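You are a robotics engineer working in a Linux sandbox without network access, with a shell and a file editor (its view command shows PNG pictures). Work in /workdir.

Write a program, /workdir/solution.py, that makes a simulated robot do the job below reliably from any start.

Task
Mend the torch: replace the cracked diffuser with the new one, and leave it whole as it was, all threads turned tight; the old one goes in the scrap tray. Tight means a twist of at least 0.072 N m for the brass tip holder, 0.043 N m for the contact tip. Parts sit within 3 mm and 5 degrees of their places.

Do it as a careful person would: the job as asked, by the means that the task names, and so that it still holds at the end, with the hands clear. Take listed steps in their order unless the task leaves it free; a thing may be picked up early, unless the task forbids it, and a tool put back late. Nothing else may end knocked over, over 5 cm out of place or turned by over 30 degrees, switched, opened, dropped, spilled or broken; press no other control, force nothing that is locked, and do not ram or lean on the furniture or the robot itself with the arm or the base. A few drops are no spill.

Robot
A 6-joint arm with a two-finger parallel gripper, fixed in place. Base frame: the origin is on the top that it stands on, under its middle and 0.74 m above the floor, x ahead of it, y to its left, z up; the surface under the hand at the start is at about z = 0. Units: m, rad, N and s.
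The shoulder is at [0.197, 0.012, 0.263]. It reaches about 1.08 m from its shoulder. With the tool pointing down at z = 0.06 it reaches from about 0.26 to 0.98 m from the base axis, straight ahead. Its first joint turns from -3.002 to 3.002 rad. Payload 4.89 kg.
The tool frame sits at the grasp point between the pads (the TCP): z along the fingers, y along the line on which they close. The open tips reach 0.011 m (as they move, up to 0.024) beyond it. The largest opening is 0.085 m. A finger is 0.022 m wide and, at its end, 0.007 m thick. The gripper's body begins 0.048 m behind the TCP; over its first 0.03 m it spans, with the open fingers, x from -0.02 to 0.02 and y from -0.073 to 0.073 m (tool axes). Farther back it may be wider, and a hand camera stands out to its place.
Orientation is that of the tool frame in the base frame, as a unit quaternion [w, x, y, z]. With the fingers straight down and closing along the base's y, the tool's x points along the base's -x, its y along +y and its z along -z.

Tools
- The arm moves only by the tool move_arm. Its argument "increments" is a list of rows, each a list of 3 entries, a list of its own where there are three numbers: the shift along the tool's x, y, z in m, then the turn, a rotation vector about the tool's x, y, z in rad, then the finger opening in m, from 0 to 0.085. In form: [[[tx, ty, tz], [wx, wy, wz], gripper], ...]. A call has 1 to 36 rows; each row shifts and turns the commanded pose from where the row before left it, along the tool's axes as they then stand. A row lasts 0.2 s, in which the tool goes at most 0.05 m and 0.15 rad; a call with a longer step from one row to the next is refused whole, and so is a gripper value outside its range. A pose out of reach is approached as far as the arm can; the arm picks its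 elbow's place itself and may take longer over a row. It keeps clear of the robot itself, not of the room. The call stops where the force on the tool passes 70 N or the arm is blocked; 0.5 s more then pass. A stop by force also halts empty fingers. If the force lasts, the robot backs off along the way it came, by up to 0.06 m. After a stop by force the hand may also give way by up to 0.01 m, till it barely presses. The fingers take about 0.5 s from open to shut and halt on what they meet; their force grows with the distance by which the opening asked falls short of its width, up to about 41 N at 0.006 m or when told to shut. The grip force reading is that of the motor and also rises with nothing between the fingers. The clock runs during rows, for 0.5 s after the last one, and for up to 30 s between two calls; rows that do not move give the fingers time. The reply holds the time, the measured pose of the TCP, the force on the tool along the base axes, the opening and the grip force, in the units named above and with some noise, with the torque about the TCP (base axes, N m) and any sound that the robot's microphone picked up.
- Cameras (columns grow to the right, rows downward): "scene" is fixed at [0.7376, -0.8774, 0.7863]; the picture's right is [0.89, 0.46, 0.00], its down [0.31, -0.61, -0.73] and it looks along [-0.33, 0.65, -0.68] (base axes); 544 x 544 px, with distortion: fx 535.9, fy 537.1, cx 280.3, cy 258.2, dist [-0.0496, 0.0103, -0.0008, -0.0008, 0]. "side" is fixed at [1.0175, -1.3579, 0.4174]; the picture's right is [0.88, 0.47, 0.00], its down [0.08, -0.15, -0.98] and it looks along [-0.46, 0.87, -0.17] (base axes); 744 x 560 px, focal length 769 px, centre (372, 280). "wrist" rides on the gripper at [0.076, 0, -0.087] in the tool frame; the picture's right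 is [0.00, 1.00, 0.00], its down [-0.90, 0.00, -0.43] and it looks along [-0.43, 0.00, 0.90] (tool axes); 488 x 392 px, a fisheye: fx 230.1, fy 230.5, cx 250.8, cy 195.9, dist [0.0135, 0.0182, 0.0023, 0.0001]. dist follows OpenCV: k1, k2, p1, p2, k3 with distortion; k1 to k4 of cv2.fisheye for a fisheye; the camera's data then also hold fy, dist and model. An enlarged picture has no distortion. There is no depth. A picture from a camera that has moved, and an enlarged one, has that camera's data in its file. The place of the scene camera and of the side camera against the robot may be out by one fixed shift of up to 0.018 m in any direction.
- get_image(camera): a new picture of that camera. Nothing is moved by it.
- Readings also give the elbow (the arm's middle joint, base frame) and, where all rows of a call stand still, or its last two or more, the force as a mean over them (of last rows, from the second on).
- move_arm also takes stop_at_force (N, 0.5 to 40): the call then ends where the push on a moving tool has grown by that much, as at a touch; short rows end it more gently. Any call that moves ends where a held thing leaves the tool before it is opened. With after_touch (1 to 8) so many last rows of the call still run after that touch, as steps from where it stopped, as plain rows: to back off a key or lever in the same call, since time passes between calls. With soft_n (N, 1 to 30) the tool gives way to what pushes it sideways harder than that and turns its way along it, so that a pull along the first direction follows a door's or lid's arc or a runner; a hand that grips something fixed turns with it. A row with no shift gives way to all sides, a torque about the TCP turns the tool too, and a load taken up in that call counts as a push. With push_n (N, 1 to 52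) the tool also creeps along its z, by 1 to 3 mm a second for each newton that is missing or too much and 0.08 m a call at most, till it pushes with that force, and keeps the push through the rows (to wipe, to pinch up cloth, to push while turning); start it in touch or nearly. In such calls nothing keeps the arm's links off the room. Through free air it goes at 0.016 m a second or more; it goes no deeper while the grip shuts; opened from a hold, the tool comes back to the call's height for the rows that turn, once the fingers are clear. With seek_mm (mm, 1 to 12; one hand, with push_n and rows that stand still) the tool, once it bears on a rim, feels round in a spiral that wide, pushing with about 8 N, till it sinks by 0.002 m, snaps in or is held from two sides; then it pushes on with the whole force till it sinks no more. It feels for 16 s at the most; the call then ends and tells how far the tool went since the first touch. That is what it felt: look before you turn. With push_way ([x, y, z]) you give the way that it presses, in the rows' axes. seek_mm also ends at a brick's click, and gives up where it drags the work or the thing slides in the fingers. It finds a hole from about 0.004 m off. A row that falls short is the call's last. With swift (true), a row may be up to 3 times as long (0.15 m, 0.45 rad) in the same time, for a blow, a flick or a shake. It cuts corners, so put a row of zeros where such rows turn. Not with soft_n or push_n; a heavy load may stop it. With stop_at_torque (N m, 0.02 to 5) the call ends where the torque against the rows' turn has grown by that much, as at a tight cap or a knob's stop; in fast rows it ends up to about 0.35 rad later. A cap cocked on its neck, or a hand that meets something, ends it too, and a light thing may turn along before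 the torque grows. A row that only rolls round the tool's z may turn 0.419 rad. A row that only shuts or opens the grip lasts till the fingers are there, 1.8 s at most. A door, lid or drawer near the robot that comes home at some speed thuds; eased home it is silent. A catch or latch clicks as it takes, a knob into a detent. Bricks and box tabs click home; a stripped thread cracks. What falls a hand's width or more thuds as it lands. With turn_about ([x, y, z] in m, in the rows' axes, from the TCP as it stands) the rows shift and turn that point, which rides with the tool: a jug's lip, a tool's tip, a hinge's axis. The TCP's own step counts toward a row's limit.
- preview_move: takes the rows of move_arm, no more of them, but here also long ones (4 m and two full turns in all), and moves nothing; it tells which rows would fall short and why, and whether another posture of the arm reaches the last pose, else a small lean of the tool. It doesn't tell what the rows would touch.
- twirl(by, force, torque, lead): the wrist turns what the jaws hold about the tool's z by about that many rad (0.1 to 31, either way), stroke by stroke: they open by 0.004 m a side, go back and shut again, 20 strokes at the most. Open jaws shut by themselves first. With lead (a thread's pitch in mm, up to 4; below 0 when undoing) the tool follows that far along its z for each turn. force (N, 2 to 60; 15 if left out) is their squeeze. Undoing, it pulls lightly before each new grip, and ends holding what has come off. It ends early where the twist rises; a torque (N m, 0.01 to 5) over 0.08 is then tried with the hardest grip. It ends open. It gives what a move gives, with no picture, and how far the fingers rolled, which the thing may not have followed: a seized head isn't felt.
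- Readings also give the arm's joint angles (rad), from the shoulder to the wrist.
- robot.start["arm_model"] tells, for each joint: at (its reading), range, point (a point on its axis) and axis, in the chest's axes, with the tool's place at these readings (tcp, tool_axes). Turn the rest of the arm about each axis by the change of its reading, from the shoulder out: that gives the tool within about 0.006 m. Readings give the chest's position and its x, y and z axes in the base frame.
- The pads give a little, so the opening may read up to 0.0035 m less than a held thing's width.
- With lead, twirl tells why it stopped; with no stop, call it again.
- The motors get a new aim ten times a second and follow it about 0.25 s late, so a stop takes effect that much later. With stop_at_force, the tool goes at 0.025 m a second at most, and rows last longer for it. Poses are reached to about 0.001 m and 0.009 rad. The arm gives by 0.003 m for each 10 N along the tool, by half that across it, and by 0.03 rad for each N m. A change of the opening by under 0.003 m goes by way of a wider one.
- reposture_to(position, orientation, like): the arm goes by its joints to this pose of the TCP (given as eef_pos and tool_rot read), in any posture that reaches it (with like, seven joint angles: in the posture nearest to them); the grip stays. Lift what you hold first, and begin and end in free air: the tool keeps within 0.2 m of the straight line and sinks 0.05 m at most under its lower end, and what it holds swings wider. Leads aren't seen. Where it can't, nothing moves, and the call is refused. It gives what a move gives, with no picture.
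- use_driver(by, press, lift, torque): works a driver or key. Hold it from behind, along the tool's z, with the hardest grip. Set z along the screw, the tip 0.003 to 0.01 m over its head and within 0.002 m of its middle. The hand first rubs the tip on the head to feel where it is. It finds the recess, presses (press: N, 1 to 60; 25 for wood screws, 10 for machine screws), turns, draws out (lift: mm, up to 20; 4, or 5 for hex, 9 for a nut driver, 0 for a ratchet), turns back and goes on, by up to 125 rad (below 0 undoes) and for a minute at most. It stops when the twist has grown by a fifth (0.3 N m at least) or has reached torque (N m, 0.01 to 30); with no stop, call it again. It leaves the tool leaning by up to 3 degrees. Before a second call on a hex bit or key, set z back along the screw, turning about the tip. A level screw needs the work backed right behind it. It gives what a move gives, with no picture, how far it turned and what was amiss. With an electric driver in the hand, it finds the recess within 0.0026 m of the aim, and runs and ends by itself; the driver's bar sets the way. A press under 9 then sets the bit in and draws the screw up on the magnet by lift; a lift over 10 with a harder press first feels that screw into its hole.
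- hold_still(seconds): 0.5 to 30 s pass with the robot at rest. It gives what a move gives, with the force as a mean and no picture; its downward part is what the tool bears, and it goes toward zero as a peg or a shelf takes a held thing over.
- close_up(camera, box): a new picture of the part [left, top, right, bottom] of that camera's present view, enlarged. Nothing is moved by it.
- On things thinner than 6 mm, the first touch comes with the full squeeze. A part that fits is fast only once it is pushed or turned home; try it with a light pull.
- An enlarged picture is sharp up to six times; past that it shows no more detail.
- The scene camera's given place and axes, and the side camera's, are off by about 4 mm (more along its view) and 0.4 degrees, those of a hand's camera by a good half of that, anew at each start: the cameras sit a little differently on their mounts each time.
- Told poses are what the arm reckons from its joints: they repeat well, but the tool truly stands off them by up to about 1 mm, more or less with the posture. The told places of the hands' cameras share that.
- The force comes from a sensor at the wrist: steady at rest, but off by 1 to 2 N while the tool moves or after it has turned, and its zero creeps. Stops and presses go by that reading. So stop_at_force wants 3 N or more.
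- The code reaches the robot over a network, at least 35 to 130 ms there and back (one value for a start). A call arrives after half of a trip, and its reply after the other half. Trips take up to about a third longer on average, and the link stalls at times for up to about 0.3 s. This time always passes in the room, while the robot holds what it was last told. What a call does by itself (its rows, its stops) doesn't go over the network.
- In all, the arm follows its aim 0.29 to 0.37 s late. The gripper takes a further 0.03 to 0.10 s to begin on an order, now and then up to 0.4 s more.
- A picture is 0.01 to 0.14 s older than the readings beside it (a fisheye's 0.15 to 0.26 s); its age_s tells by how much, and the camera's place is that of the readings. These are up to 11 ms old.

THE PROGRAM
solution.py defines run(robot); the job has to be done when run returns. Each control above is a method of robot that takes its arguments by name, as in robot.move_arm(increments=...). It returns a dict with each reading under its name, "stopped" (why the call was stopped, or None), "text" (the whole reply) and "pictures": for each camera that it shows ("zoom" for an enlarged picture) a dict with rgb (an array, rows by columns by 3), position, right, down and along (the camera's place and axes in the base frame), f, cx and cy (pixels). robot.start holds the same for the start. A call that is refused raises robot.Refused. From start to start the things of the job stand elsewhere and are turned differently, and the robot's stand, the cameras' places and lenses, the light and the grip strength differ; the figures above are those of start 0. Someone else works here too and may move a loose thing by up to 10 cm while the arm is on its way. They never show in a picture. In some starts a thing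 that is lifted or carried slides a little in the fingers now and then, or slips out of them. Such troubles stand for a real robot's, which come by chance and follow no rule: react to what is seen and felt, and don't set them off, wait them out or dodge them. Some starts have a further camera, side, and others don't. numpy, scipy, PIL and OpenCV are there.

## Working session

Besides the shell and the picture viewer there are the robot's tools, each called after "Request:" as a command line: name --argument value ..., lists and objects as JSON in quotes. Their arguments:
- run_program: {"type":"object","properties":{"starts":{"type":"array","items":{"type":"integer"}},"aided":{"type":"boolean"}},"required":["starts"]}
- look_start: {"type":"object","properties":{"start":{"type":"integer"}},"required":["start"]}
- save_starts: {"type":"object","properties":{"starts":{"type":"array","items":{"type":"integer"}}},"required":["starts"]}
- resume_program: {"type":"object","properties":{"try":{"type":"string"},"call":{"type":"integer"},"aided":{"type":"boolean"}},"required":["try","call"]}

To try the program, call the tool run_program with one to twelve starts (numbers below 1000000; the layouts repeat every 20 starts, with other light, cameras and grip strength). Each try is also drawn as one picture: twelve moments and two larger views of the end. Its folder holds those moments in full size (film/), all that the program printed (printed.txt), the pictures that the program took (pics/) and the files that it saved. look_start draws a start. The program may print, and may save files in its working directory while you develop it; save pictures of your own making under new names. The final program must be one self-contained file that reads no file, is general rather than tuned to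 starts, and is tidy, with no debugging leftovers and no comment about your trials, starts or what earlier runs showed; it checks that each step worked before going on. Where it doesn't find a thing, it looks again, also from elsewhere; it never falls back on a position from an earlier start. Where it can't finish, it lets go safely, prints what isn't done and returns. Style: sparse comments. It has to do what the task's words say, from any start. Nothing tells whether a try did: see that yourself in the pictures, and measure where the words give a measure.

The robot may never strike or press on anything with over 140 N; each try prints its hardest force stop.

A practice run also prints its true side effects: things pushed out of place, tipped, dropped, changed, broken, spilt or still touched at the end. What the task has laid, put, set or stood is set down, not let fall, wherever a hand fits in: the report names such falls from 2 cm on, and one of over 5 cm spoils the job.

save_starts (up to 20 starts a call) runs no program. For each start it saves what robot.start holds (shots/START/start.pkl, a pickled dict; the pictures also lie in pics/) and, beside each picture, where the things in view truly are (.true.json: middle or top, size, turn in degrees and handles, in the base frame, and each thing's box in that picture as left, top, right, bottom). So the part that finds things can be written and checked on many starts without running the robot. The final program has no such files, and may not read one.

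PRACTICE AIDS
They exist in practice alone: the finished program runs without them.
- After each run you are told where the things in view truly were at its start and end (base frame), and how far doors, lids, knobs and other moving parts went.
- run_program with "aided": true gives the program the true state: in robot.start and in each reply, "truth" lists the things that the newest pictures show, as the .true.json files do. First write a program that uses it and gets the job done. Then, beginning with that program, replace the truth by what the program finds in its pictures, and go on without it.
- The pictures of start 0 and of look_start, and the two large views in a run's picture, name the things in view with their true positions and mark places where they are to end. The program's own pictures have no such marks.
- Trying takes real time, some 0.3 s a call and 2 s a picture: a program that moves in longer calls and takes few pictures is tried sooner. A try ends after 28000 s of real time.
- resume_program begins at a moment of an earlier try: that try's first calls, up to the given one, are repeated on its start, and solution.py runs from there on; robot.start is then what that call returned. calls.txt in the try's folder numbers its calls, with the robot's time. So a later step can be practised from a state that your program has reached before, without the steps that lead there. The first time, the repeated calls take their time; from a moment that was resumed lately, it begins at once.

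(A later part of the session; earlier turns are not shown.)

```bash
cd /workdir; ls; ls dev runs | head -100; wc -l src/*; cat build.sh dev/b.sh dev/from.sh dev/one.py dev/torture.py dev/ev.sh
```

```text
__pycache__
bak
build.sh
dev
pics
runs
shots
solution.py
src
start0
dev:
b.sh
base.py
cand.py
drop.py
e1.py
e10.py
e2.py
e3.py
e4.py
e5.py
e6.py
e7.py
e8.py
e9.py
ev.sh
flip.py
from.sh
last.sh
map.py
off.py
one.py
pic.py
prev.py
stats.py
sub.py
sum.sh
tile.py
torture.py
trace.py
x1.py

runs:
002_start0
003_start0
004_start0
005_start0
006_start0
007_start0
008_start0
009_start0
010_start0
011_start0
012_start0
013_start0
014_start0
015_start1
015_start10
015_start11
015_start12
015_start2
015_start3
015_start4
015_start5
015_start6
015_start7
015_start8
015_start9
016_start1
017_start11
017_start14
017_start16
017_start17
017_start2
017_start3
017_start5
017_start6
017_start8
018_start0
019_start0
020_start0
021_start0
022_start0
023_start0
024_start1
025_start10
025_start11
025_start12
025_start13
025_start2
025_start3
025_start4
025_start5
025_start6
025_start7
025_start8
025_start9
026_start1
027_start8
028_start5
029_start14
030_start14
030_start15
030_start16
030_start17
030_start18
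030_start19
030_start20
030_start21
030_start22
  322 src/a_vision.py
  205 src/b_hand.py
  767 src/c_job.py
 1294 total
#!/bin/bash
cd /workdir; cat src/a_vision.py src/b_hand.py src/c_job.py "$@" > solution.py; python3 -m py_compile solution.py && wc -l solution.py
#!/bin/bash
cd /workdir; ./build.sh dev/trace.py "$@"; sed -i "s/print(f'Mishap: {trouble}.')/print(f'Mishap: {trouble}.', file=_F)/" solution.py
#!/bin/bash
# from.sh run step [extra files]
cd /workdir; c=$(grep "^== step $2 " runs/$1/dbg.txt | awk '{print $NF}'); echo "state at call $c"; echo "_STATE = '$(cat runs/$1/state_$c.txt)'" > /tmp/state.py; shift; shift; dev/b.sh /tmp/state.py "$@"

_plan1 = plan
def plan(job): return _plan1(job)[:1]

_RNG = [None]; _DONE = set(); _PT = 0.45
def _toss(job, key):
    hand, table = job.hand, job.table
    if _RNG[0] is None:
        _RNG[0] = np.random.default_rng(int(np.asarray(job.robot.start['pictures']['scene']['rgb']).sum()))
    rng = _RNG[0]
    if key in _DONE: return
    _DONE.add(key)
    if rng.random() > _PT: return
    part = hand.load
    over = rng.random() < 0.45
    for _ in range(50):
        xy = table.torch + heading(rng.uniform(0, 6.3)) * (rng.uniform(0.002, 0.02) if over else rng.uniform(0.03, 0.16))
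        if over or (table.grid.value(table.tall, xy) > 0.1 and apart(xy, hand.pivot) > 0.36): break
    z = (part.post + part.hold + 0.02) if over else TORCH_TOP + part.hold + 0.018
    job.travel(xy, z)
    if not over: hand.go(tilt=rng.uniform(-0.3, 0.3))
    print('DROP', part.name, 'over' if over else 'aside', 'call', _N[0], file=_F)
    print('DROP', part.name[:3], 'over' if over else 'aside', _N[0])
    hand.set_fingers(min(hand.width + 0.012, 0.085))
    hand.send([hand.row()] * 6)
    raise Slipped('x')
def _pre(name, always):
    f = getattr(Job, name)
    def g(self, *a):
        if always or apart(self.hand.p, self.table.torch) < 0.01: _toss(self, (name, self.hand.load))
        return f(self, *a)
    setattr(Job, name, g)
_pre('park', False); _pre('push_on', True); _pre('screw_on', True)
#!/bin/bash
# ev.sh run : events only
cd /workdir; grep '== step\|DROP\|^ *! \|Mishap\|< inspect\|< pick\|< probe\|< turning_place\|< set_down\|< centre.*False\|> take_stock\|< work_down' runs/$1/dbg.txt | sed 's/^ *//; s/tip holder/H/g; s/new diffuser/N/g; s/cracked diffuser/O/g; s/insulator ring/R/g; s/spatter guard/G/g; s/nozzle/Z/g; s/way=//g; s/mis=//g' | cut -c1-${2:-120}
```

```bash
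cd /workdir; cat src/a_vision.py
```

```text
"""Mends the torch: takes its head apart, swaps the diffuser and builds the head up again."""
from dataclasses import dataclass
from itertools import product

import cv2
import numpy as np
from scipy import ndimage, optimize
from scipy.spatial.transform import Rotation

UP = np.array([0.0, 0.0, 1.0])
FINGERTIP = 0.024
WRIST = 0.242
PITCH = 0.00125
THREAD = 0.005
SNAP = 0.01
HOLDER_TWIST, TIP_TWIST = 0.072, 0.043
TRAY_FLOOR = 0.004
SURVEY_Z = 0.38
CARD_TOP = 0.29
CLEARANCE = 0.016
LEANS = (-np.pi / 6, np.pi / 3)  # tilts of the hand at which it takes a lying part and stands it up


class Trouble(Exception):
    """A step did not work."""


class Slipped(Trouble):
    """The held part is gone."""


@dataclass(frozen=True)
class Part:
    name: str
    colours: tuple
    outline: tuple  # (height over the foot, radius)
    seat: float  # height of the foot on the torch
    post: float  # top of what it is lifted over
    hold: float  # height of the TCP over the foot in a grip
    widths: tuple  # least and greatest opening in a good grip

    @property
    def height(self):
        return self.outline[-1][0]

    @property
    def radius(self):
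        return self.outline[0][1]

    @property
    def opening(self):
        return 2 * self.radius + 0.022

    @property
    def plain(self):
        """True if other things or shadows share the part's colour."""
        return self.colours[0] in ('pale', 'brown')

    @property
    def slack(self):
        """The misfit in mm up to which a patch may be this part."""
        return 3.2 if self.plain else 5 + 60 * self.height

    @property
    def sure(self):
        """The misfit in mm up to which one close look is enough."""
        return 0.8 if self.plain else 1.2 + 20 * self.height


NOZZLE = Part('nozzle', ('copper',), ((0, 0.014), (0.076, 0.014), (0.092, 0.0107)), 0.089, 0.18, 0.071, (0.0245, 0.03))
GUARD = Part('spatter guard', ('red',), ((0, 0.011), (0.026, 0.011)), 0.133, 0.18, 0.03, (0.0192, 0.0235))
HOLDER = Part('tip holder', ('yellow', 'copper'), ((0, 0.0087), (0.012, 0.0087), (0.038, 0.005), (0.047, 0.0031)),
              0.133, 0.143, 0.0255, (0.0145, 0.0192))
RING = Part('insulator ring', ('green',), ((0, 0.01), (0.008, 0.01)), 0.125, 0.143, 0.0255, (0.0175, 0.0215))
OLD = Part('cracked diffuser', ('brown',), ((0, 0.01), (0.02, 0.01)), 0.105, 0.143, 0.029, (0.017, 0.0225))
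NEW = Part('new diffuser', ('pale',), ((0, 0.01), (0.02, 0.01)), 0.105, 0.143, 0.029, (0.017, 0.0215))
TORCH_TOP = NOZZLE.seat + NOZZLE.height


@dataclass
class Sighting:
    xy: np.ndarray  # the part's middle
    way: float | None  # heading from foot to top where it lies, None where it stands
    misfit: float = 0.0
    upturned: bool = False

    def agrees(self, other):
        return other is not None and apart(self.xy, other.xy) < 0.004 and (self.way is None) == (other.way is None)


def heading(angle):
    return np.array([np.cos(angle), np.sin(angle)])


def wrap(angle):
    return (angle + np.pi) % (2 * np.pi) - np.pi


def circle(radius, z=0.0, n=16):
    t = np.arange(n) * 2 * np.pi / n
    return np.stack([radius * np.cos(t), radius * np.sin(t), np.full(n, z)], -1)


def at(xy, z):
    return np.array([xy[0], xy[1], z], float)


def apart(p, q):
    return float(np.linalg.norm(np.asarray(p)[:2] - np.asarray(q)[:2]))


class Grid:
    """A square patch of the table, seen from above."""

    def __init__(self, middle, half, cell):
        steps = np.arange(-half, half + cell / 2, cell)
        self.cell = cell
        self.xy = np.stack(np.meshgrid(middle[0] + steps, middle[1] + steps, indexing='ij'), -1)

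    def points(self, z):
        return np.dstack([self.xy, np.full(self.xy.shape[:2], z)])

    def distance(self, xy):
        return np.linalg.norm(self.xy - np.asarray(xy)[:2], axis=-1)

    def distance_to(self, mask):
        """Signed distance to the cells of the mask."""
        if not mask.any():
            return np.full(mask.shape, 1.0)
        return (ndimage.distance_transform_edt(~mask) - ndimage.distance_transform_edt(mask)) * self.cell

    def larger(self, mask, area):
        """The patches of the mask that cover more than this area."""
        labels, _ = ndimage.label(mask)
        return mask & (np.bincount(labels.ravel()) * self.cell**2 > area)[labels]

    def value(self, layer, xy):
        index = np.round((np.asarray(xy)[..., :2] - self.xy[0, 0]) / self.cell).astype(int)
        index = index.clip(0, len(layer) - 1)
        return layer[index[..., 0], index[..., 1]]

    def peak(self, score):
        index = np.unravel_index(np.argmax(score), score.shape)
        return self.xy[index].copy(), float(score[index])


class View:
    """One picture with its camera, and its pixels sorted by colour against the table's wood."""

    def __init__(self, picture, wood=None, shift=0.0):
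        self.camera = picture
        self.rgb = np.asarray(picture['rgb'])
        self.origin = np.array(picture['position'], float) + shift
        self.axes = np.array([picture['right'], picture['down'], picture['along']], float)
        log = np.log(cv2.GaussianBlur(self.rgb.astype(np.float32), (0, 0), 0.7) + 6)
        a, b, light = log[..., 0] - log[..., 1], log[..., 2] - log[..., 1], log.max(2)
        woody = (a > 0.12) & (a < 0.45) & (b > -0.6) & (b < -0.15) & (light > 4.2)
        if wood is None:
            wood = (np.median(a[woody]), np.median(b[woody])) if woody.any() else (0.22, -0.3)
        self.wood = wood
        level = np.median(light[woody]) if woody.mean() > 0.1 else np.percentile(light, 70)
        a, b, light = a - wood[0], b - wood[1], light - level
        yellow = (b < -0.45 - 0.5 * np.maximum(a - 0.2, 0)) & (a > -0.15) & (light > -1.8)
        red = (a > 0.55) & (b > -0.08) & (light > -1.6)
        self.colours = {
            'wood': (abs(a - 0.02) < 0.11) & (abs(b + 0.02) < 0.15) & (a + 0.7 * b > -0.07) & (light > -0.8),
            'copper': (a > 0.22) & (b < -0.12) & (light > -1.8) & ~yellow,
            'yellow': yellow,
            'red': red,
            'green': (a < -0.35) & (b < 0.1) & (light > -2.0),
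            'blue': (a < -0.33) & (b > 0.42) & (light > -1.6),
            'white': (a < -0.1) & (a > -0.36) & (b > 0.11) & (light > -0.45),
            'pale': (a < -0.045) & (a > -0.36) & (b > 0.06) & (light > -1.2),
            'brown': (a > -0.02) & (a < 0.35) & (abs(b) < 0.22) & (light < -0.75) & (light > -2.4),
        }

    def project(self, points):
        cam = self.camera
        x, y, z = np.moveaxis((np.asarray(points, float) - self.origin) @ self.axes.T, -1, 0)
        k = cam.get('dist')
        if cam.get('model') == 'fisheye':
            r = np.hypot(x, y) + 1e-12
            t = np.minimum(np.arctan2(r, z), 1.6)
            s = t * (1 + k[0] * t**2 + k[1] * t**4 + k[2] * t**6 + k[3] * t**8) / r
            u, v = x * s, y * s
        else:
            z = np.maximum(z, 1e-3)
            u, v = x / z, y / z
            if k is not None:
                r2 = np.minimum(u * u + v * v, 1.5)
                s = 1 + k[0] * r2 + k[1] * r2**2 + k[4] * r2**3
                u, v = u * s, v * s
        return np.stack([cam['cx'] + cam['f'] * u, cam['cy'] + cam.get('fy', cam['f']) * v], -1)

    def blank(self, points):
        """Leaves out the finger-like colours where a convex body with these corners is seen."""
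        cover = np.zeros(self.rgb.shape[:2], np.uint8)
        cv2.fillConvexPoly(cover, cv2.convexHull(self.project(points).clip(-2e4, 2e4).astype(np.int32)), 1)
        for colour in ('white', 'pale', 'brown'):
            self.colours[colour][cover > 0] = False

    def lookup(self, layer, points):
        uv = self.project(points).clip(-1e4, 1e4).astype(np.float32)
        return cv2.remap(layer.astype(np.float32), uv[..., 0], uv[..., 1], cv2.INTER_LINEAR)

    def sample(self, points, *colours):
        """How far each point shows one of the colours, from 0 to 1."""
        return self.lookup(np.any([self.colours[c] for c in colours], 0), points)

    def redness(self, points):
        return self.lookup(self.rgb[..., 0] / 255, points)


def find_torch(views, grid):
    """An upright copper column on a blue plate, with bare table round it."""
    foot = grid.points(0)
    total = 0
    for view in views:
        def share(offsets, *colours):
            return np.mean([view.sample(foot + o, *colours) for o in offsets], 0)
        column = np.vstack([circle(0.008, z, 4) for z in (0.1, 0.125, 0.15, 0.175)])
        total = total + (share(column, 'copper') ** 2
                         * np.minimum(share(circle(0.035, 0.005, 12), 'blue') + 0.05, 0.3) / 0.3
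                         * np.minimum(share(circle(0.07, 0, 8), 'wood'), 0.5) / 0.5)
    return grid.peak(ndimage.uniform_filter(total, 3))


def beyond_tray(offset, angle):
    return np.maximum(abs(offset @ heading(angle)) - 0.06, abs(offset @ heading(angle + np.pi / 2)) - 0.045)


def find_tray(views, grid):
    """A pale rectangle with table round it: its middle, its heading and how well it fits."""
    points = grid.points(0.015)
    pale = np.mean([v.sample(points, 'white') - v.sample(points, 'wood') for v in views], 0)
    local = Grid((0, 0), 0.09, grid.cell).xy
    best = (None, 0.0, -1.0)
    for angle in np.arange(0, np.pi, np.pi / 18):
        out = beyond_tray(local, angle)
        inside, outside = out < -0.004, (out > 0.004) & (out < 0.02)
        score = np.minimum(cv2.filter2D(pale, -1, inside / inside.sum()),
                           cv2.filter2D(pale, -1, -1.0 * outside / outside.sum()) + 0.3)
        xy, fit = grid.peak(score + 0.5 * cv2.filter2D(pale, -1, inside / inside.sum() - outside / outside.sum()))
        if fit > best[2]:
            best = (xy, angle, fit)
    return best


def find_mouth(view, near):
    """The middle of the nozzle's top: a bright tip in a dark gap in a bright rim."""
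    grid = Grid(near, 0.03, 0.0002)
    light = np.sqrt(view.redness(grid.points(TORCH_TOP)))
    r = Grid((0, 0), 0.011, grid.cell).distance((0, 0))
    tip, gap, rim = (cv2.filter2D(light, -1, zone / zone.sum())
                     for zone in (r < 0.003, (r > 0.0034) & (r < 0.0086), (r > 0.009) & (r < 0.0106)))
    return grid.peak(np.minimum(tip, rim) + 0.5 * (tip + rim) - 2 * gap)


def hole_share(view, xy):
    """How much of the standing guard's upper end is dark hole: a third at its top, most at its foot."""
    grid = Grid(xy, 0.011, 0.0003)
    light = view.redness(grid.points(GUARD.height))[grid.distance(xy) < 0.0105]
    return np.mean(light < 0.7 * np.percentile(light, 90))


def cast(points, origin, z):
    """Where the points appear on the level z, seen from origin."""
    rays = points - origin
    return (origin + rays * ((z - origin[2]) / rays[:, 2:]))[:, :2]


def body(part, xy, way):
    points = np.vstack([circle(r, z, 20) for z, r in part.outline])
    if way is None:
        return points + at(xy, 0)
    along = points[:, 2:] - part.height / 2
    return (at(xy, part.radius) + along * at(heading(way), 0)
            + points[:, :1] * at(heading(way + np.pi / 2), 0) + points[:, 1:2] * UP)


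def patches(mask, grid, cut):
    """The places of each patch of the mask; with cut, also of what juts out from larger patches."""
    def depth(of):
        return ndimage.distance_transform_edt(of) * grid.cell

    gap, speck = (np.ones((2 * int(size / grid.cell) + 1,) * 2) for size in (0.0015, 0.0005))
    mask = cv2.morphologyEx(mask.astype(np.uint8), cv2.MORPH_OPEN, speck)
    mask = ndimage.binary_fill_holes(cv2.morphologyEx(mask, cv2.MORPH_CLOSE, gap))
    layers = [(mask, 0)]
    if cut:
        large = grid.distance_to(depth(mask) > 0.02) < 0.021
        layers += [(mask, 0.01), (mask, 0.016), (mask & ~large, 0.01)]
    for layer, neck in layers:
        labels, _ = ndimage.label(depth(layer) > neck / 2)
        away, nearest = ndimage.distance_transform_edt(labels == 0, return_indices=True)
        labels = labels[tuple(nearest)] * (layer & (away * grid.cell <= 0.7 * neck))
        for label, box in enumerate(ndimage.find_objects(labels), 1):
            yield grid.xy[box][labels[box] == label]


def find_part(view, part, grid, mask):
    """Fits the part's outline, standing and lying, to each patch of the mask; best fit first."""
    sides = circle(1, n=32)[:, :2].T
    found = []
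    for patch in patches(mask, grid, part.plain):
        middle = patch.mean(0)
        if (not 6e-5 < len(patch) * grid.cell**2 < 12 * part.radius * (part.height + part.radius)
                or any(apart(seen.xy, middle) < 0.01 and seen.misfit < 1.5 for seen in found)):
            continue
        reach = (patch @ sides).max(0) + grid.cell / 2

        def misfit(x):
            shape = body(part, x[:2], x[2] if len(x) > 2 else None)
            return ((cast(shape, view.origin, part.radius) @ sides).max(0) - reach) * 1000

        guesses = [middle] + [np.append(middle, way) for way in np.arange(0, 2 * np.pi, np.pi / 3)]
        fits = [optimize.least_squares(misfit, x, x_scale=[0.001, 0.001, 0.1][:len(x)], max_nfev=12) for x in guesses]
        errors = [np.std(f.fun) + 0.5 * abs(np.mean(f.fun)) for f in fits]
        best = int(np.argmin(np.array(errors) + 400 * grid.cell * (np.arange(len(errors)) > 0)))
        x = fits[best].x
        found.append(Sighting(x[:2], x[2] if best else None, errors[best]))
    return sorted(found, key=lambda s: s.misfit)
```

```bash
cd /workdir; cat src/b_hand.py
```

```text
def frame(yaw, tilt=0.0):
    """Tool axes. Untilted, the fingers point down and the camera stands opposite the heading yaw."""
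    return Rotation.from_euler('ZY', [yaw, np.pi + tilt]).as_matrix()


# Outline of the hand in tool axes: fingertips, knuckles, body, camera and flange.
HAND = np.vstack([
    [(x, y, FINGERTIP) for x in (-0.011, 0.011) for y in (-0.028, -0.02, 0.02, 0.028)],
    [(x, y * side, z) for x in (-0.02, 0, 0.02) for side in (-1, 1)
     for y, z in ((0.045, -0.005), (0.06, -0.02), (0.073, -0.045))],
    [(x, y, -0.045) for x in (-0.02, 0, 0.02) for y in (-0.04, -0.02, 0, 0.02, 0.04)],
    [(x, y, -0.06) for x in (0.06, 0.08, 0.1) for y in (-0.025, 0, 0.025)],
    *[circle(r * share, -z, n) for share, n in ((1, 24), (0.6, 12), (0.2, 3))
      for z, r in ((0.075, 0.042), (0.1, 0.044), (0.125, 0.047), (0.15, 0.052), (0.175, 0.055))],
])
JOINT = np.vstack([circle(0.065, -0.03), circle(0.03, -0.06, 8), -0.06 * UP])


class Hand:
    """The arm and its gripper. Rows are steps from the pose last asked for, so that pose is kept."""

    ROLL = 2.95
    FAR = 0.8

    def __init__(self, robot):
        self.robot = robot
        self.load = None
        self.read(robot.start)
        self.anchor()
        self.opening = min(self.width, 0.085)
        self.pivot = np.add(robot.start['arm_model']['point'][0], robot.start['chest position'])[:2]
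        self.sideways = (self.p[:2] - self.pivot) @ heading(self.joints[0] + np.pi / 2)
        self.lens = self.wood = None
        self.camera_shift = np.zeros(3)

    def read(self, reply):
        self.p = np.array(reply['eef_pos'], float)
        self.R = Rotation.from_quat(np.roll(reply['tool_rot'], -1)).as_matrix()
        self.width = reply['width']
        self.force = np.array(reply['force'], float)
        self.twist = reply['torque'][2]
        self.joints = list(reply['joint angles'])
        self.roll = self.joints[-1]

    def anchor(self):
        """Counts further steps from the measured pose."""
        self.aim, self.aim_R = self.p.copy(), self.R.copy()
        self.yaw = self.joints[0] - self.roll
        self.yaw += wrap(np.arctan2(-self.R[0, 1], self.R[1, 1]) - self.yaw)
        self.tilt = 0.0 if self.R[2, 2] < -0.998 else np.arctan2(self.R[2, 0], -self.R[2, 2])
        self.exact = False

    def realign(self):
        """After a stop or a long way the robot's aim is only roughly known; this sets it anew, in free air."""
        if self.exact:
            return
        R = frame(self.yaw, self.tilt)
        turn = np.roll(Rotation.from_matrix(R).as_quat(), 1)
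        try:
            reply = self.robot.reposture_to(position=self.aim.tolist(), orientation=turn.tolist(), like=self.joints)
        except self.robot.Refused:
            self.anchor()
            return
        self.aim_R, self.exact = R, True
        self.check(reply)

    def middle_yaw(self, xy):
        """The yaw at which the wrist stands in the middle of its range there."""
        x, y = np.asarray(xy)[:2] - self.pivot
        return np.arctan2(y, x) - np.arcsin(np.clip(self.sideways / np.hypot(x, y), -1, 1))

    def fold(self, yaw, xy):
        """The same yaw within half a turn of the wrist's middle; None if the wrist does not turn so far."""
        middle = self.middle_yaw(xy)
        turn = wrap(yaw - middle)
        return middle + turn if abs(turn) < self.ROLL - 0.1 else None

    def bulk(self, p, yaw, tilt, opening):
        """Points on the hand in this pose, and on the wrist's joints where they come low."""
        R = frame(yaw, tilt)
        spread = np.sign(HAND[:, 1:2]) * (HAND[:, 2:] > -0.03) * (0, opening / 2 - 0.021, 0)
        points = p + (HAND + spread) @ R.T
        if tilt < np.pi / 6:
            return points
        wrist = p - WRIST * R[:, 2]
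        left = at(heading(self.middle_yaw(wrist) + np.pi / 2), 0)
        back = np.cross(left, R[:, 2])
        bend = wrist + 0.1 * back / np.linalg.norm(back)
        return np.vstack([points] + [c + JOINT for c in (wrist, bend, bend - self.sideways * left)])

    def reaches(self, xy):
        """True if the hand can look down on xy from high up."""
        return 0.3 < apart(xy, self.pivot) < self.FAR

    def within_reach(self, xy, z):
        """The point at this height, drawn in where the arm does not reach so far."""
        far = self.FAR + 0.4 * max(0.32 - z, 0)
        return at(self.pivot + (np.asarray(xy)[:2] - self.pivot) * min(1, far / apart(xy, self.pivot)), z)

    def check(self, reply, may_stop=False):
        """Takes in a reply and tells whether the call was stopped."""
        self.read(reply)
        stopped = reply['stopped']
        if self.load and ('left the tool' in str(stopped) or self.width < self.least):
            part, self.load = self.load, None
            self.anchor()
            raise Slipped(f'the {part.name} slipped out')
        if stopped and not may_stop:
            self.anchor()
            raise Trouble('the arm was stopped on its way')
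        return bool(stopped)

    def send(self, rows, **stops):
        for i in range(0, len(rows), 36):
            if self.check(self.robot.move_arm(increments=rows[i:i + 36], **stops), bool(stops)):
                return True
        return False

    def row(self, shift=(0, 0, 0), turn=(0, 0, 0)):
        return [[float(v) for v in shift], [float(v) for v in turn], float(self.opening)]

    def go(self, p=None, yaw=None, tilt=None, step=0.04, rest=0, **stops):
        start = self.aim
        p = start if p is None else np.asarray(p, float)
        angles = np.array([self.yaw, self.tilt])
        change = np.array([self.yaw if yaw is None else yaw, self.tilt if tilt is None else tilt]) - angles
        n = int(max(1, np.ceil(np.linalg.norm(p - start) / step), np.ceil(np.linalg.norm(change) / 0.12)))
        path = [self.aim_R] + [frame(*(angles + change * (i + 1) / n)) for i in range(n)]
        rows = [self.row(a.T @ (p - start) / n, Rotation.from_matrix(a.T @ b).as_rotvec()) for a, b in zip(path, path[1:])]
        self.aim, self.aim_R = p, path[-1]
        self.yaw, self.tilt = angles + change
        self.exact &= apart(p, start) < 0.05
        stopped = self.send(rows + [self.row()] * rest, **stops)
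        if stopped:
            way = (p - start) / max(np.linalg.norm(p - start), 1e-9)
            self.aim = start + way * ((self.p - start) @ way)
            self.exact = False
        elif not stops and (np.linalg.norm(self.p - p) > 0.007 or np.linalg.norm(self.R - self.aim_R) > 0.1):
            self.anchor()
            raise Trouble('the arm fell short of its aim')
        return stopped

    def to_height(self, z, **options):
        return self.go(at(self.aim, z), **options)

    def touch(self, z, force=4):
        """Goes down to z at most; true if it met something."""
        return self.to_height(z, stop_at_force=force)

    def spin(self, angle, rate=0.4, **stops):
        """Rolls on the spot, anticlockwise from above; true if it was stopped."""
        n = int(max(1, np.ceil(abs(angle) / rate)))
        self.yaw += angle
        self.aim_R = self.aim_R @ Rotation.from_rotvec([0, 0, -angle]).as_matrix()
        stopped = self.send([self.row(turn=(0, 0, -angle / n))] * n, **stops)
        if stopped:
            self.anchor()
        return stopped

    def set_fingers(self, opening):
        self.load = None
        self.opening = opening
        self.send([self.row()])

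    def mean_twist(self):
        readings = []
        for _ in range(3):
            self.send([self.row()])
            readings.append(self.twist)
        return np.mean(readings)

    def grasp(self, part, widths=None):
        """Shuts the fingers; true if they hold something as wide as the part."""
        self.set_fingers(0.0)
        least, most = widths or part.widths
        if least < self.width < most:
            self.load, self.least = part, min(least, self.width - 0.004)
        return self.load is not None

    def look(self):
        picture = self.robot.get_image(camera='wrist')['pictures']['wrist']
        self.lens = dict(picture, position=(np.array(picture['position']) - self.p) @ self.R,
                         **{k: np.array(picture[k]) @ self.R for k in ('right', 'down', 'along')})
        return self.view(picture)

    def look_closely(self, point, half):
        local = (point - self.p) @ self.R
        lens = View(self.lens)
        middle = lens.project(local)
        size = half / np.linalg.norm(local - lens.origin) * self.lens['f']
        corner = np.clip(middle - size, 0, np.array(lens.rgb.shape[1::-1]) - 2 * size)
        box = [int(v) for v in (*corner, *(corner + 2 * size))]
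        picture = self.robot.close_up(camera='wrist', box=box)['pictures']['zoom']
        return self.view(picture)

    def view(self, picture):
        view = View(picture, self.wood, self.R @ self.camera_shift)
        inner = self.width / 2 - 0.003
        finger = np.array([(x, y, z) for x in (-0.014, 0.014) for y, z in (
            (inner, 0.027), (inner + 0.018, 0.027), (inner + 0.035, 0), (0.08, -0.03), (0.08, -0.06), (inner, -0.06))])
        for side in (1, -1):
            view.blank(self.p + (finger * (1, side, 1)) @ self.R.T)
        return view
```

```bash
cd /workdir; sed -n 1,390p src/c_job.py
```

```text
class Table:
    """What stands where: the torch, the tray, loose parts, and a map of all else that is not bare wood."""

    def __init__(self, pivot):
        self.pivot = pivot
        self.torch = self.tray = self.tray_angle = None
        self.grid = self.taken = self.low = self.tall = None
        self.parts = {}

    def chart(self, views):
        grid = self.grid = Grid(self.torch, 0.6, 0.003)
        taken = np.max([v.sample(grid.points(0), 'wood') for v in views], 0) < 0.5
        taken = ndimage.binary_opening(taken, border_value=1)
        known = (grid.distance(self.torch) < 0.06) | self.in_tray(grid.xy, -0.015)
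        self.tall = grid.distance_to(~grid.larger(~grid.larger(taken & ~known, 0.012), 0.01))
        self.taken = taken
        self.unmark(*self.parts)

    def unmark(self, *parts):
        """Takes known loose parts out of the map; they are reckoned with one by one."""
        for part in parts:
            small = self.taken & ~self.grid.larger(self.taken, (2 * part.radius + 0.014) * (part.height + 0.02))
            near = self.grid.distance(self.parts[part].xy) < 0.012
            self.taken &= ~ndimage.binary_propagation(small & near, mask=small)
        self.low = self.grid.distance_to(self.taken)

    def in_tray(self, xy, margin=0.0):
        return self.tray is not None and beyond_tray(xy - self.tray, self.tray_angle) < -margin

    def posts(self, but):
        """Round obstacles as (place, radius, height), while one part is being handled off the torch."""
        top = TORCH_TOP if but in (None, OLD) else but.post
        posts = [(self.torch, 0.012, top), (self.torch, 0.016, 0.09), (self.torch, 0.034, 0.05)]
        for part, seen in self.parts.items():
            if part is not but:
                lying = seen.way is not None
                posts.append((seen.xy, max(part.radius, lying * part.height / 2), 2 * part.radius if lying else part.height))
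        return posts

    def room(self, points, but, low):
        """The least gap between the points and anything on the table."""
        gaps = [self.grid.value(self.tall, points) + 0.25 * np.clip(points[:, 2] - 0.03, 0, 0.1) - 0.01]
        if low:
            gap = self.grid.value(self.low, points[points[:, 2] < 0.033]) + 0.004
            gaps.append(np.maximum(gap, 0.4 * gap))  # much of it is so flat that a finger may stand on it
        for xy, radius, height in self.posts(but):
            gap = np.linalg.norm(points[points[:, 2] < height + 0.012, :2] - xy, axis=1) - radius
            gaps.append(np.minimum(gap, 4 * gap) if xy is self.torch else gap)
        return np.concatenate(gaps).min()

    def clear_height(self, start, end, held):
        """The height of the tallest thing that a turning hand passes on this way."""
        if self.grid is None:
            return CARD_TOP
        path = np.linspace(start[:2], end[:2], 30)
        heights = [0.033, CARD_TOP * (self.grid.value(self.tall, path).min() < 0.02)]
        for xy, radius, height in self.posts(held):
            gaps = np.linalg.norm(path - xy, axis=1)
            if gaps.min() < radius + 0.11 and gaps.max() > 0.012:
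                heights.append(height)
        return max(heights)

    def freedom(self, part):
        """By how much each place is roomier than a turning hand needs for this part."""
        grid = self.grid
        spare = [self.low - 0.05, self.tall - 0.11, grid.distance(self.torch) - 0.135,
                 2 * (grid.distance(self.pivot) - 0.34), 2 * (0.8 - grid.distance(self.pivot))]
        for other, seen in self.parts.items():
            if other is not part:
                spare.append(grid.distance(seen.xy) - (0.125 if NOZZLE in (part, other) else 0.08))
        return np.min(spare, 0)

    def free_place(self, part, avoid=()):
        spare = np.min([self.freedom(part)] + [self.grid.distance(xy) - 0.06 for xy in avoid], 0)
        return self.grid.peak(10 * np.minimum(spare - 0.004, 0) - self.grid.distance(self.torch))[0]

    def sightings(self, view, part, grid):
        """Where the view may show the part on the table, best fit first."""
        points = grid.points(part.radius)
        mask = view.sample(points, *part.colours) > 0.5
        if part is OLD:  # lit up by the tray, it looks like wood
            mask |= (view.sample(points, 'wood') > 0.5) & self.in_tray(grid.xy, 0.004)
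        if not part.plain:
            for z in np.arange(0.04, min(TORCH_TOP, view.origin[2] - 0.02), 0.008):
                scale = (view.origin[2] - part.radius) / (view.origin[2] - z)
                mask &= grid.distance(cast(at(self.torch, z)[None], view.origin, part.radius)[0]) > 0.018 * scale
        return [seen for seen in find_part(view, part, grid, mask)
                if seen.misfit < part.slack and self.grid.value(self.tall, seen.xy) > -0.012
                and apart(seen.xy, self.torch) > 0.025 and 0.3 < apart(seen.xy, self.pivot) < 0.88]


class Job:
    def __init__(self, robot):
        self.robot = robot
        self.hand = Hand(robot)
        self.table = Table(self.hand.pivot)
        self.rise = 0.0  # measured less nominal height of the torch
        self.offset = np.zeros(3)  # the held part's axis, in tool axes
        self.misses = 0  # failed grips in a row
        self.random = np.random.default_rng(0)

    # Moving about

    def travel(self, xy, z, yaw=None, tilt=0.0):
        """Goes up as far as the way needs, across, and down to z."""
        hand = self.hand
        yaw = hand.yaw if yaw is None else yaw
        level = max(z, hand.aim[2])
        if apart(hand.aim, xy) > 0.012 or abs(yaw - hand.yaw) > 0.3 or tilt or hand.tilt:
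            hang = (hand.load.hold if hand.load else FINGERTIP) + self.rise + 0.015 * bool(tilt or hand.tilt)
            level = max(level, self.table.clear_height(hand.aim, xy, hand.load) + hang + CLEARANCE)
        if level > hand.aim[2] + 0.001:
            hand.go(hand.within_reach(hand.aim, level))
        if hand.tilt:
            hand.go(tilt=0.0)
        if abs(yaw - hand.yaw) > 1.2:
            middle = hand.middle_yaw(hand.aim)
            hand.spin(np.clip(yaw, middle - hand.ROLL + 0.1, middle + hand.ROLL - 0.1) - hand.yaw)
        hand.go(hand.within_reach(xy, level), yaw, rest=int(level == z))
        if tilt:
            hand.go(tilt=tilt)
        hand.realign()
        if level > z:
            hand.go(at(xy, z), rest=1)

    def room(self, p, yaw, tilt=0.0, but=None, opening=0.042):
        hand, table = self.hand, self.table
        cramped = 3 * (apart(p - WRIST * frame(yaw, tilt)[:, 2], hand.pivot) - 0.295)
        return min(table.room(hand.bulk(p, yaw, tilt, opening), but, not table.in_tray(p[:2])), cramped)

    def hover(self, part, xy, z, yaw, tilt=0.0):
        """Goes to z over xy, or as near to that as there is room to spare."""
        while z < 0.22 and self.room(at(xy, z), yaw, tilt, part) < 0.012:
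            z += 0.02
        self.travel(xy, z, yaw, tilt)

    def best_yaw(self, p, but, line=None):
        """The yaw with most room at p and, of those with enough, the nearest; along a given line if there is one."""
        hand = self.hand
        middle = hand.middle_yaw(p)
        yaws = middle + np.linspace(-2.6, 2.6, 41) if line is None else (hand.fold(line, p), hand.fold(line + np.pi, p))
        return max((yaw for yaw in yaws if yaw is not None),
                   key=lambda yaw: min(self.room(p, yaw, but=but), 0.03)
                   - 0.001 * abs(yaw - hand.yaw) - 0.001 * abs(yaw - middle))

    # Looking

    def overview(self, xy):
        """Two wrist pictures from high over xy, facing opposite ways."""
        hand = self.hand
        middle = hand.middle_yaw(xy)
        side = 1 if hand.yaw > middle else -1
        views = []
        for yaw in (middle + side * np.pi / 2, middle - side * np.pi / 2):
            self.travel(xy, SURVEY_Z, yaw)
            views.append(hand.look())
        return views

    def find_torch(self):
        hand, table = self.hand, self.table
        hand.set_fingers(0.05)
        workspace = Grid((0.45, 0), 0.7, 0.005)
        pictures = list(self.robot.start['pictures'].values())
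        for lookout in ((0.45, -0.25), (0.45, 0.25), (0.6, 0), (0.25, -0.45), None):
            xy, score = find_torch([View(p) for p in pictures], workspace)
            if score > 0.04 and hand.reaches(xy):
                views = self.overview(xy)
                xy, score = find_torch(views, Grid(xy, 0.12, 0.002))
                if score > 0.15 and self.find_axis(xy, views):
                    return
            if lookout:
                views = self.overview(lookout)
                pictures = [v.camera for v in views] + [self.robot.get_image(camera='scene')['pictures']['scene']]
        raise Trouble('the torch was not found')

    def find_axis(self, near, views):
        """Looks into the nozzle from opposite sides, which cancels and measures the camera's error."""
        hand, table = self.hand, self.table
        hand.wood = views[0].wood
        middle = hand.middle_yaw(near)
        side = 1 if hand.yaw > middle else -1
        found = []
        for yaw in (middle + side * np.pi / 2, middle - side * np.pi / 2):
            self.travel(near, TORCH_TOP + 0.045, yaw)
            xy, score = find_mouth(hand.look_closely(at(near, TORCH_TOP), 0.028), near)
            if score < 0.45:
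                return False
            found.append(xy)
        if apart(*found) > 0.025:
            return False
        table.torch = np.mean(found, 0)
        hand.camera_shift = at(table.torch - found[1], 0) @ hand.R
        self.take_stock(views)
        return True

    def take_stock(self, views):
        """Brings the map, the tray and the loose parts up to date."""
        table = self.table
        xy, angle, fit = find_tray(views, Grid(table.torch, 0.5, 0.003))
        if fit > 1.3:
            table.tray, table.tray_angle = xy, angle
        table.chart(views)
        for part in list(table.parts) or [NEW]:
            found = self.candidates(part, views, table.torch)
            if found and found[0].misfit < 3:
                table.parts[part] = found[0]
                table.unmark(part)

    def candidates(self, part, views, middle):
        """Sightings of the part, the likeliest first: those that fit well and that both views show."""
        each = [self.table.sightings(view, part, Grid(middle, 0.45, 0.0012)) for view in views]
        found = []
        for seen in sorted(sum(each, []), key=lambda s: s.misfit):
            if all(apart(seen.xy, other.xy) > 0.02 for other in found):
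                found.append(seen)
        return sorted(found, key=lambda s: s.misfit - 2 * sum(any(apart(s.xy, o.xy) < 0.014 for o in one) for one in each))

    def inspect(self, part, seen):
        """Hovers over a sighting and looks until the part is clearly right under the hand; None if it is not there."""
        hand, table = self.hand, self.table
        doubtful = []
        for _ in range(6):
            table.parts[part] = seen
            table.unmark(part)
            way = hand.yaw + np.pi / 2 if doubtful else seen.way
            hand.set_fingers(0.058)
            yaw = self.best_yaw(at(seen.xy, part.hold if seen.way is None else 0.026), part, way)
            self.hover(part, seen.xy, part.height + 0.045, yaw)
            middle = at(seen.xy, part.height / 2 if seen.way is None else part.radius)
            view = hand.look_closely(middle, 0.035 + part.height / 3)
            fresh = next(iter(table.sightings(view, part, Grid(seen.xy, 0.11, 0.0005))), None)
            if fresh and part is GUARD:
                if fresh.way is None:
                    fresh.upturned = hole_share(view, fresh.xy) > 0.5
                elif seen.way is not None and np.cos(fresh.way - seen.way) < 0:
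                    fresh.way += np.pi  # its outline does not tell its ends apart
            if fresh and apart(fresh.xy, seen.xy) > 0.008:
                seen = fresh
            elif fresh and fresh.misfit < part.sure * (2.5 if any(map(fresh.agrees, doubtful)) else 1):
                table.parts[part] = min([fresh] + [s for s in doubtful if s], key=lambda s: s.misfit)
                return table.parts[part]
            elif doubtful:
                break
            else:
                doubtful.append(fresh)
        del table.parts[part]
        return None

    def locate(self, part):
        """Ends with the open hand over the part, wherever on the table it is."""
        table = self.table
        if part in table.parts:
            seen = self.inspect(part, table.parts[part])
            if seen:
                return seen
        self.hand.set_fingers(0.05)
        for offset in np.vstack([np.zeros(3), circle(0.2, n=4)])[:, :2]:
            lookout = table.torch + offset
            if not self.hand.reaches(lookout):
                continue
            views = self.overview(lookout)
            if not offset.any():
                self.take_stock(views)
            for guess in self.candidates(part, views, lookout)[:4]:
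                seen = self.inspect(part, guess)
                if seen:
                    return seen
        return None

    def locate_tray(self):
        """Ends over the tray."""
        hand, table = self.hand, self.table
        for _ in range(5):
            if table.tray is not None:
                self.travel(table.tray, 0.23, self.best_yaw(at(table.tray, 0.033), hand.load))
                xy, angle, fit = find_tray([hand.look()], Grid(table.tray, 0.25, 0.003))
                moved = apart(xy, table.tray) > 0.012
                if fit > 1.1:
                    table.tray, table.tray_angle = xy, angle
                    if moved:
                        continue
                    return
            self.take_stock(self.overview(table.torch))
        raise Trouble('the scrap tray was not found')

    # Parts on the table

    def set_down(self, part, xy, z, yaw=None, tilt=0.0):
        """Lowers the held part till it touches, at about z, and lets go; false if something is in the way."""
        hand = self.hand
        self.hover(part, xy, z + 0.04, self.best_yaw(at(xy, z), part) if yaw is None else yaw, tilt)
        top = hand.aim[2]
        hand.touch(0.012, 3)
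        free = hand.p[2] < z + 0.011
        if free:
            hand.set_fingers(min(hand.width + 0.012, 0.085))
            self.table.parts[part] = Sighting(np.array(xy), None)
        hand.to_height(top)
        return free

    def park(self, part):
        refused = []
        for _ in range(5):
            refused.append(self.table.free_place(part, refused))
            if self.set_down(part, refused[-1], part.hold):
                return
        raise Trouble(f'the {part.name} could not be set down')

    def scrap(self, part):
        for _ in range(3):
            self.locate_tray()
            if self.set_down(part, self.table.tray, part.hold + TRAY_FLOOR):
                return
        raise Trouble(f'the {part.name} could not be set down in the tray')

    def pick(self, part, p, yaw, tilt=0.0, opening=None):
        """Feels down to p and shuts the fingers; true if they hold the part.
        With an opening given, any grip on it will do, as long as it comes up freely."""
        hand = self.hand
        z = p[2] + TRAY_FLOOR * self.table.in_tray(p[:2])
        self.misses += 1
        hand.set_fingers(opening or part.opening)
        self.hover(part, p, max(part.height, z) + 0.045, yaw, tilt)
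        top = hand.aim[2]
        touched = hand.touch(z)
        if hand.p[2] < z + (0.018 if opening else 0.0015):
            if touched:
                hand.to_height(hand.p[2] + 0.0025)
            if hand.grasp(part, opening and (0.006, opening - 0.005)) and not (opening and self.is_fast(12)):
                self.misses = 0
                return True
            hand.set_fingers(opening or part.opening)
        hand.to_height(top)
        return False

    def fetch(self, part):
        """Ends with the part in the fingers: upright and centred, unless it is scrap."""
        parts = self.table.parts
        moved, cleared = False, part is NOZZLE
        for _ in range(14):
            seen = self.locate(part)
            if not cleared and NOZZLE in parts and (seen is None or apart(seen.xy, parts[NOZZLE].xy) < 0.09):
                cleared = True  # the nozzle may hide the part, and it leaves the hand no room
                parts.setdefault(part, Sighting(parts[NOZZLE].xy, None))
                self.fetch(NOZZLE)
                self.park(NOZZLE)
            elif seen is None:
                raise Trouble(f'the {part.name} was not found')
            elif part is OLD:
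                if self.snatch(part, seen):
                    return
            elif seen.way is not None or seen.upturned:
                self.turn_over(part, seen)
            else:
                p = at(seen.xy, part.hold)
                yaw = self.best_yaw(p, part)
                if self.misses % 2 or self.room(p, yaw, but=part) < 0:
                    self.move_clear(part, seen)
                elif self.pick(part, p, yaw):
                    if self.centre(part) or moved:
                        return
                    moved = True
                    self.park(part)
        raise Trouble(f'the {part.name} could not be picked up')

    def centre(self, part):
        """Grips again a quarter turn on, so that both grips together centre the part; false if there is no room."""
        hand = self.hand
        self.offset = np.zeros(3)
        middle = hand.middle_yaw(hand.p)
        turns = [turn for turn in (np.pi / 2, -np.pi / 2) if abs(hand.yaw + turn - middle) < hand.ROLL - 0.1 and all(
            self.room(hand.aim, hand.yaw + turn * f, but=part) > 0.004 for f in (0.25, 0.5, 0.75, 1))]
        if not turns:
            return False
        turn = min(turns, key=lambda t: abs(hand.yaw + t - middle))
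        for _ in range(2):
            before = hand.p
            hand.set_fingers(2 * part.radius + 0.014)
            hand.spin(turn)
            if not hand.grasp(part):
                raise Slipped(f'the {part.name} got away')
            self.offset = np.array([(before - hand.p) @ hand.R[:, 0], 0, 0])
            turn = -turn
        return True

    # Parts that have fallen

    def snatch(self, part, seen):
```

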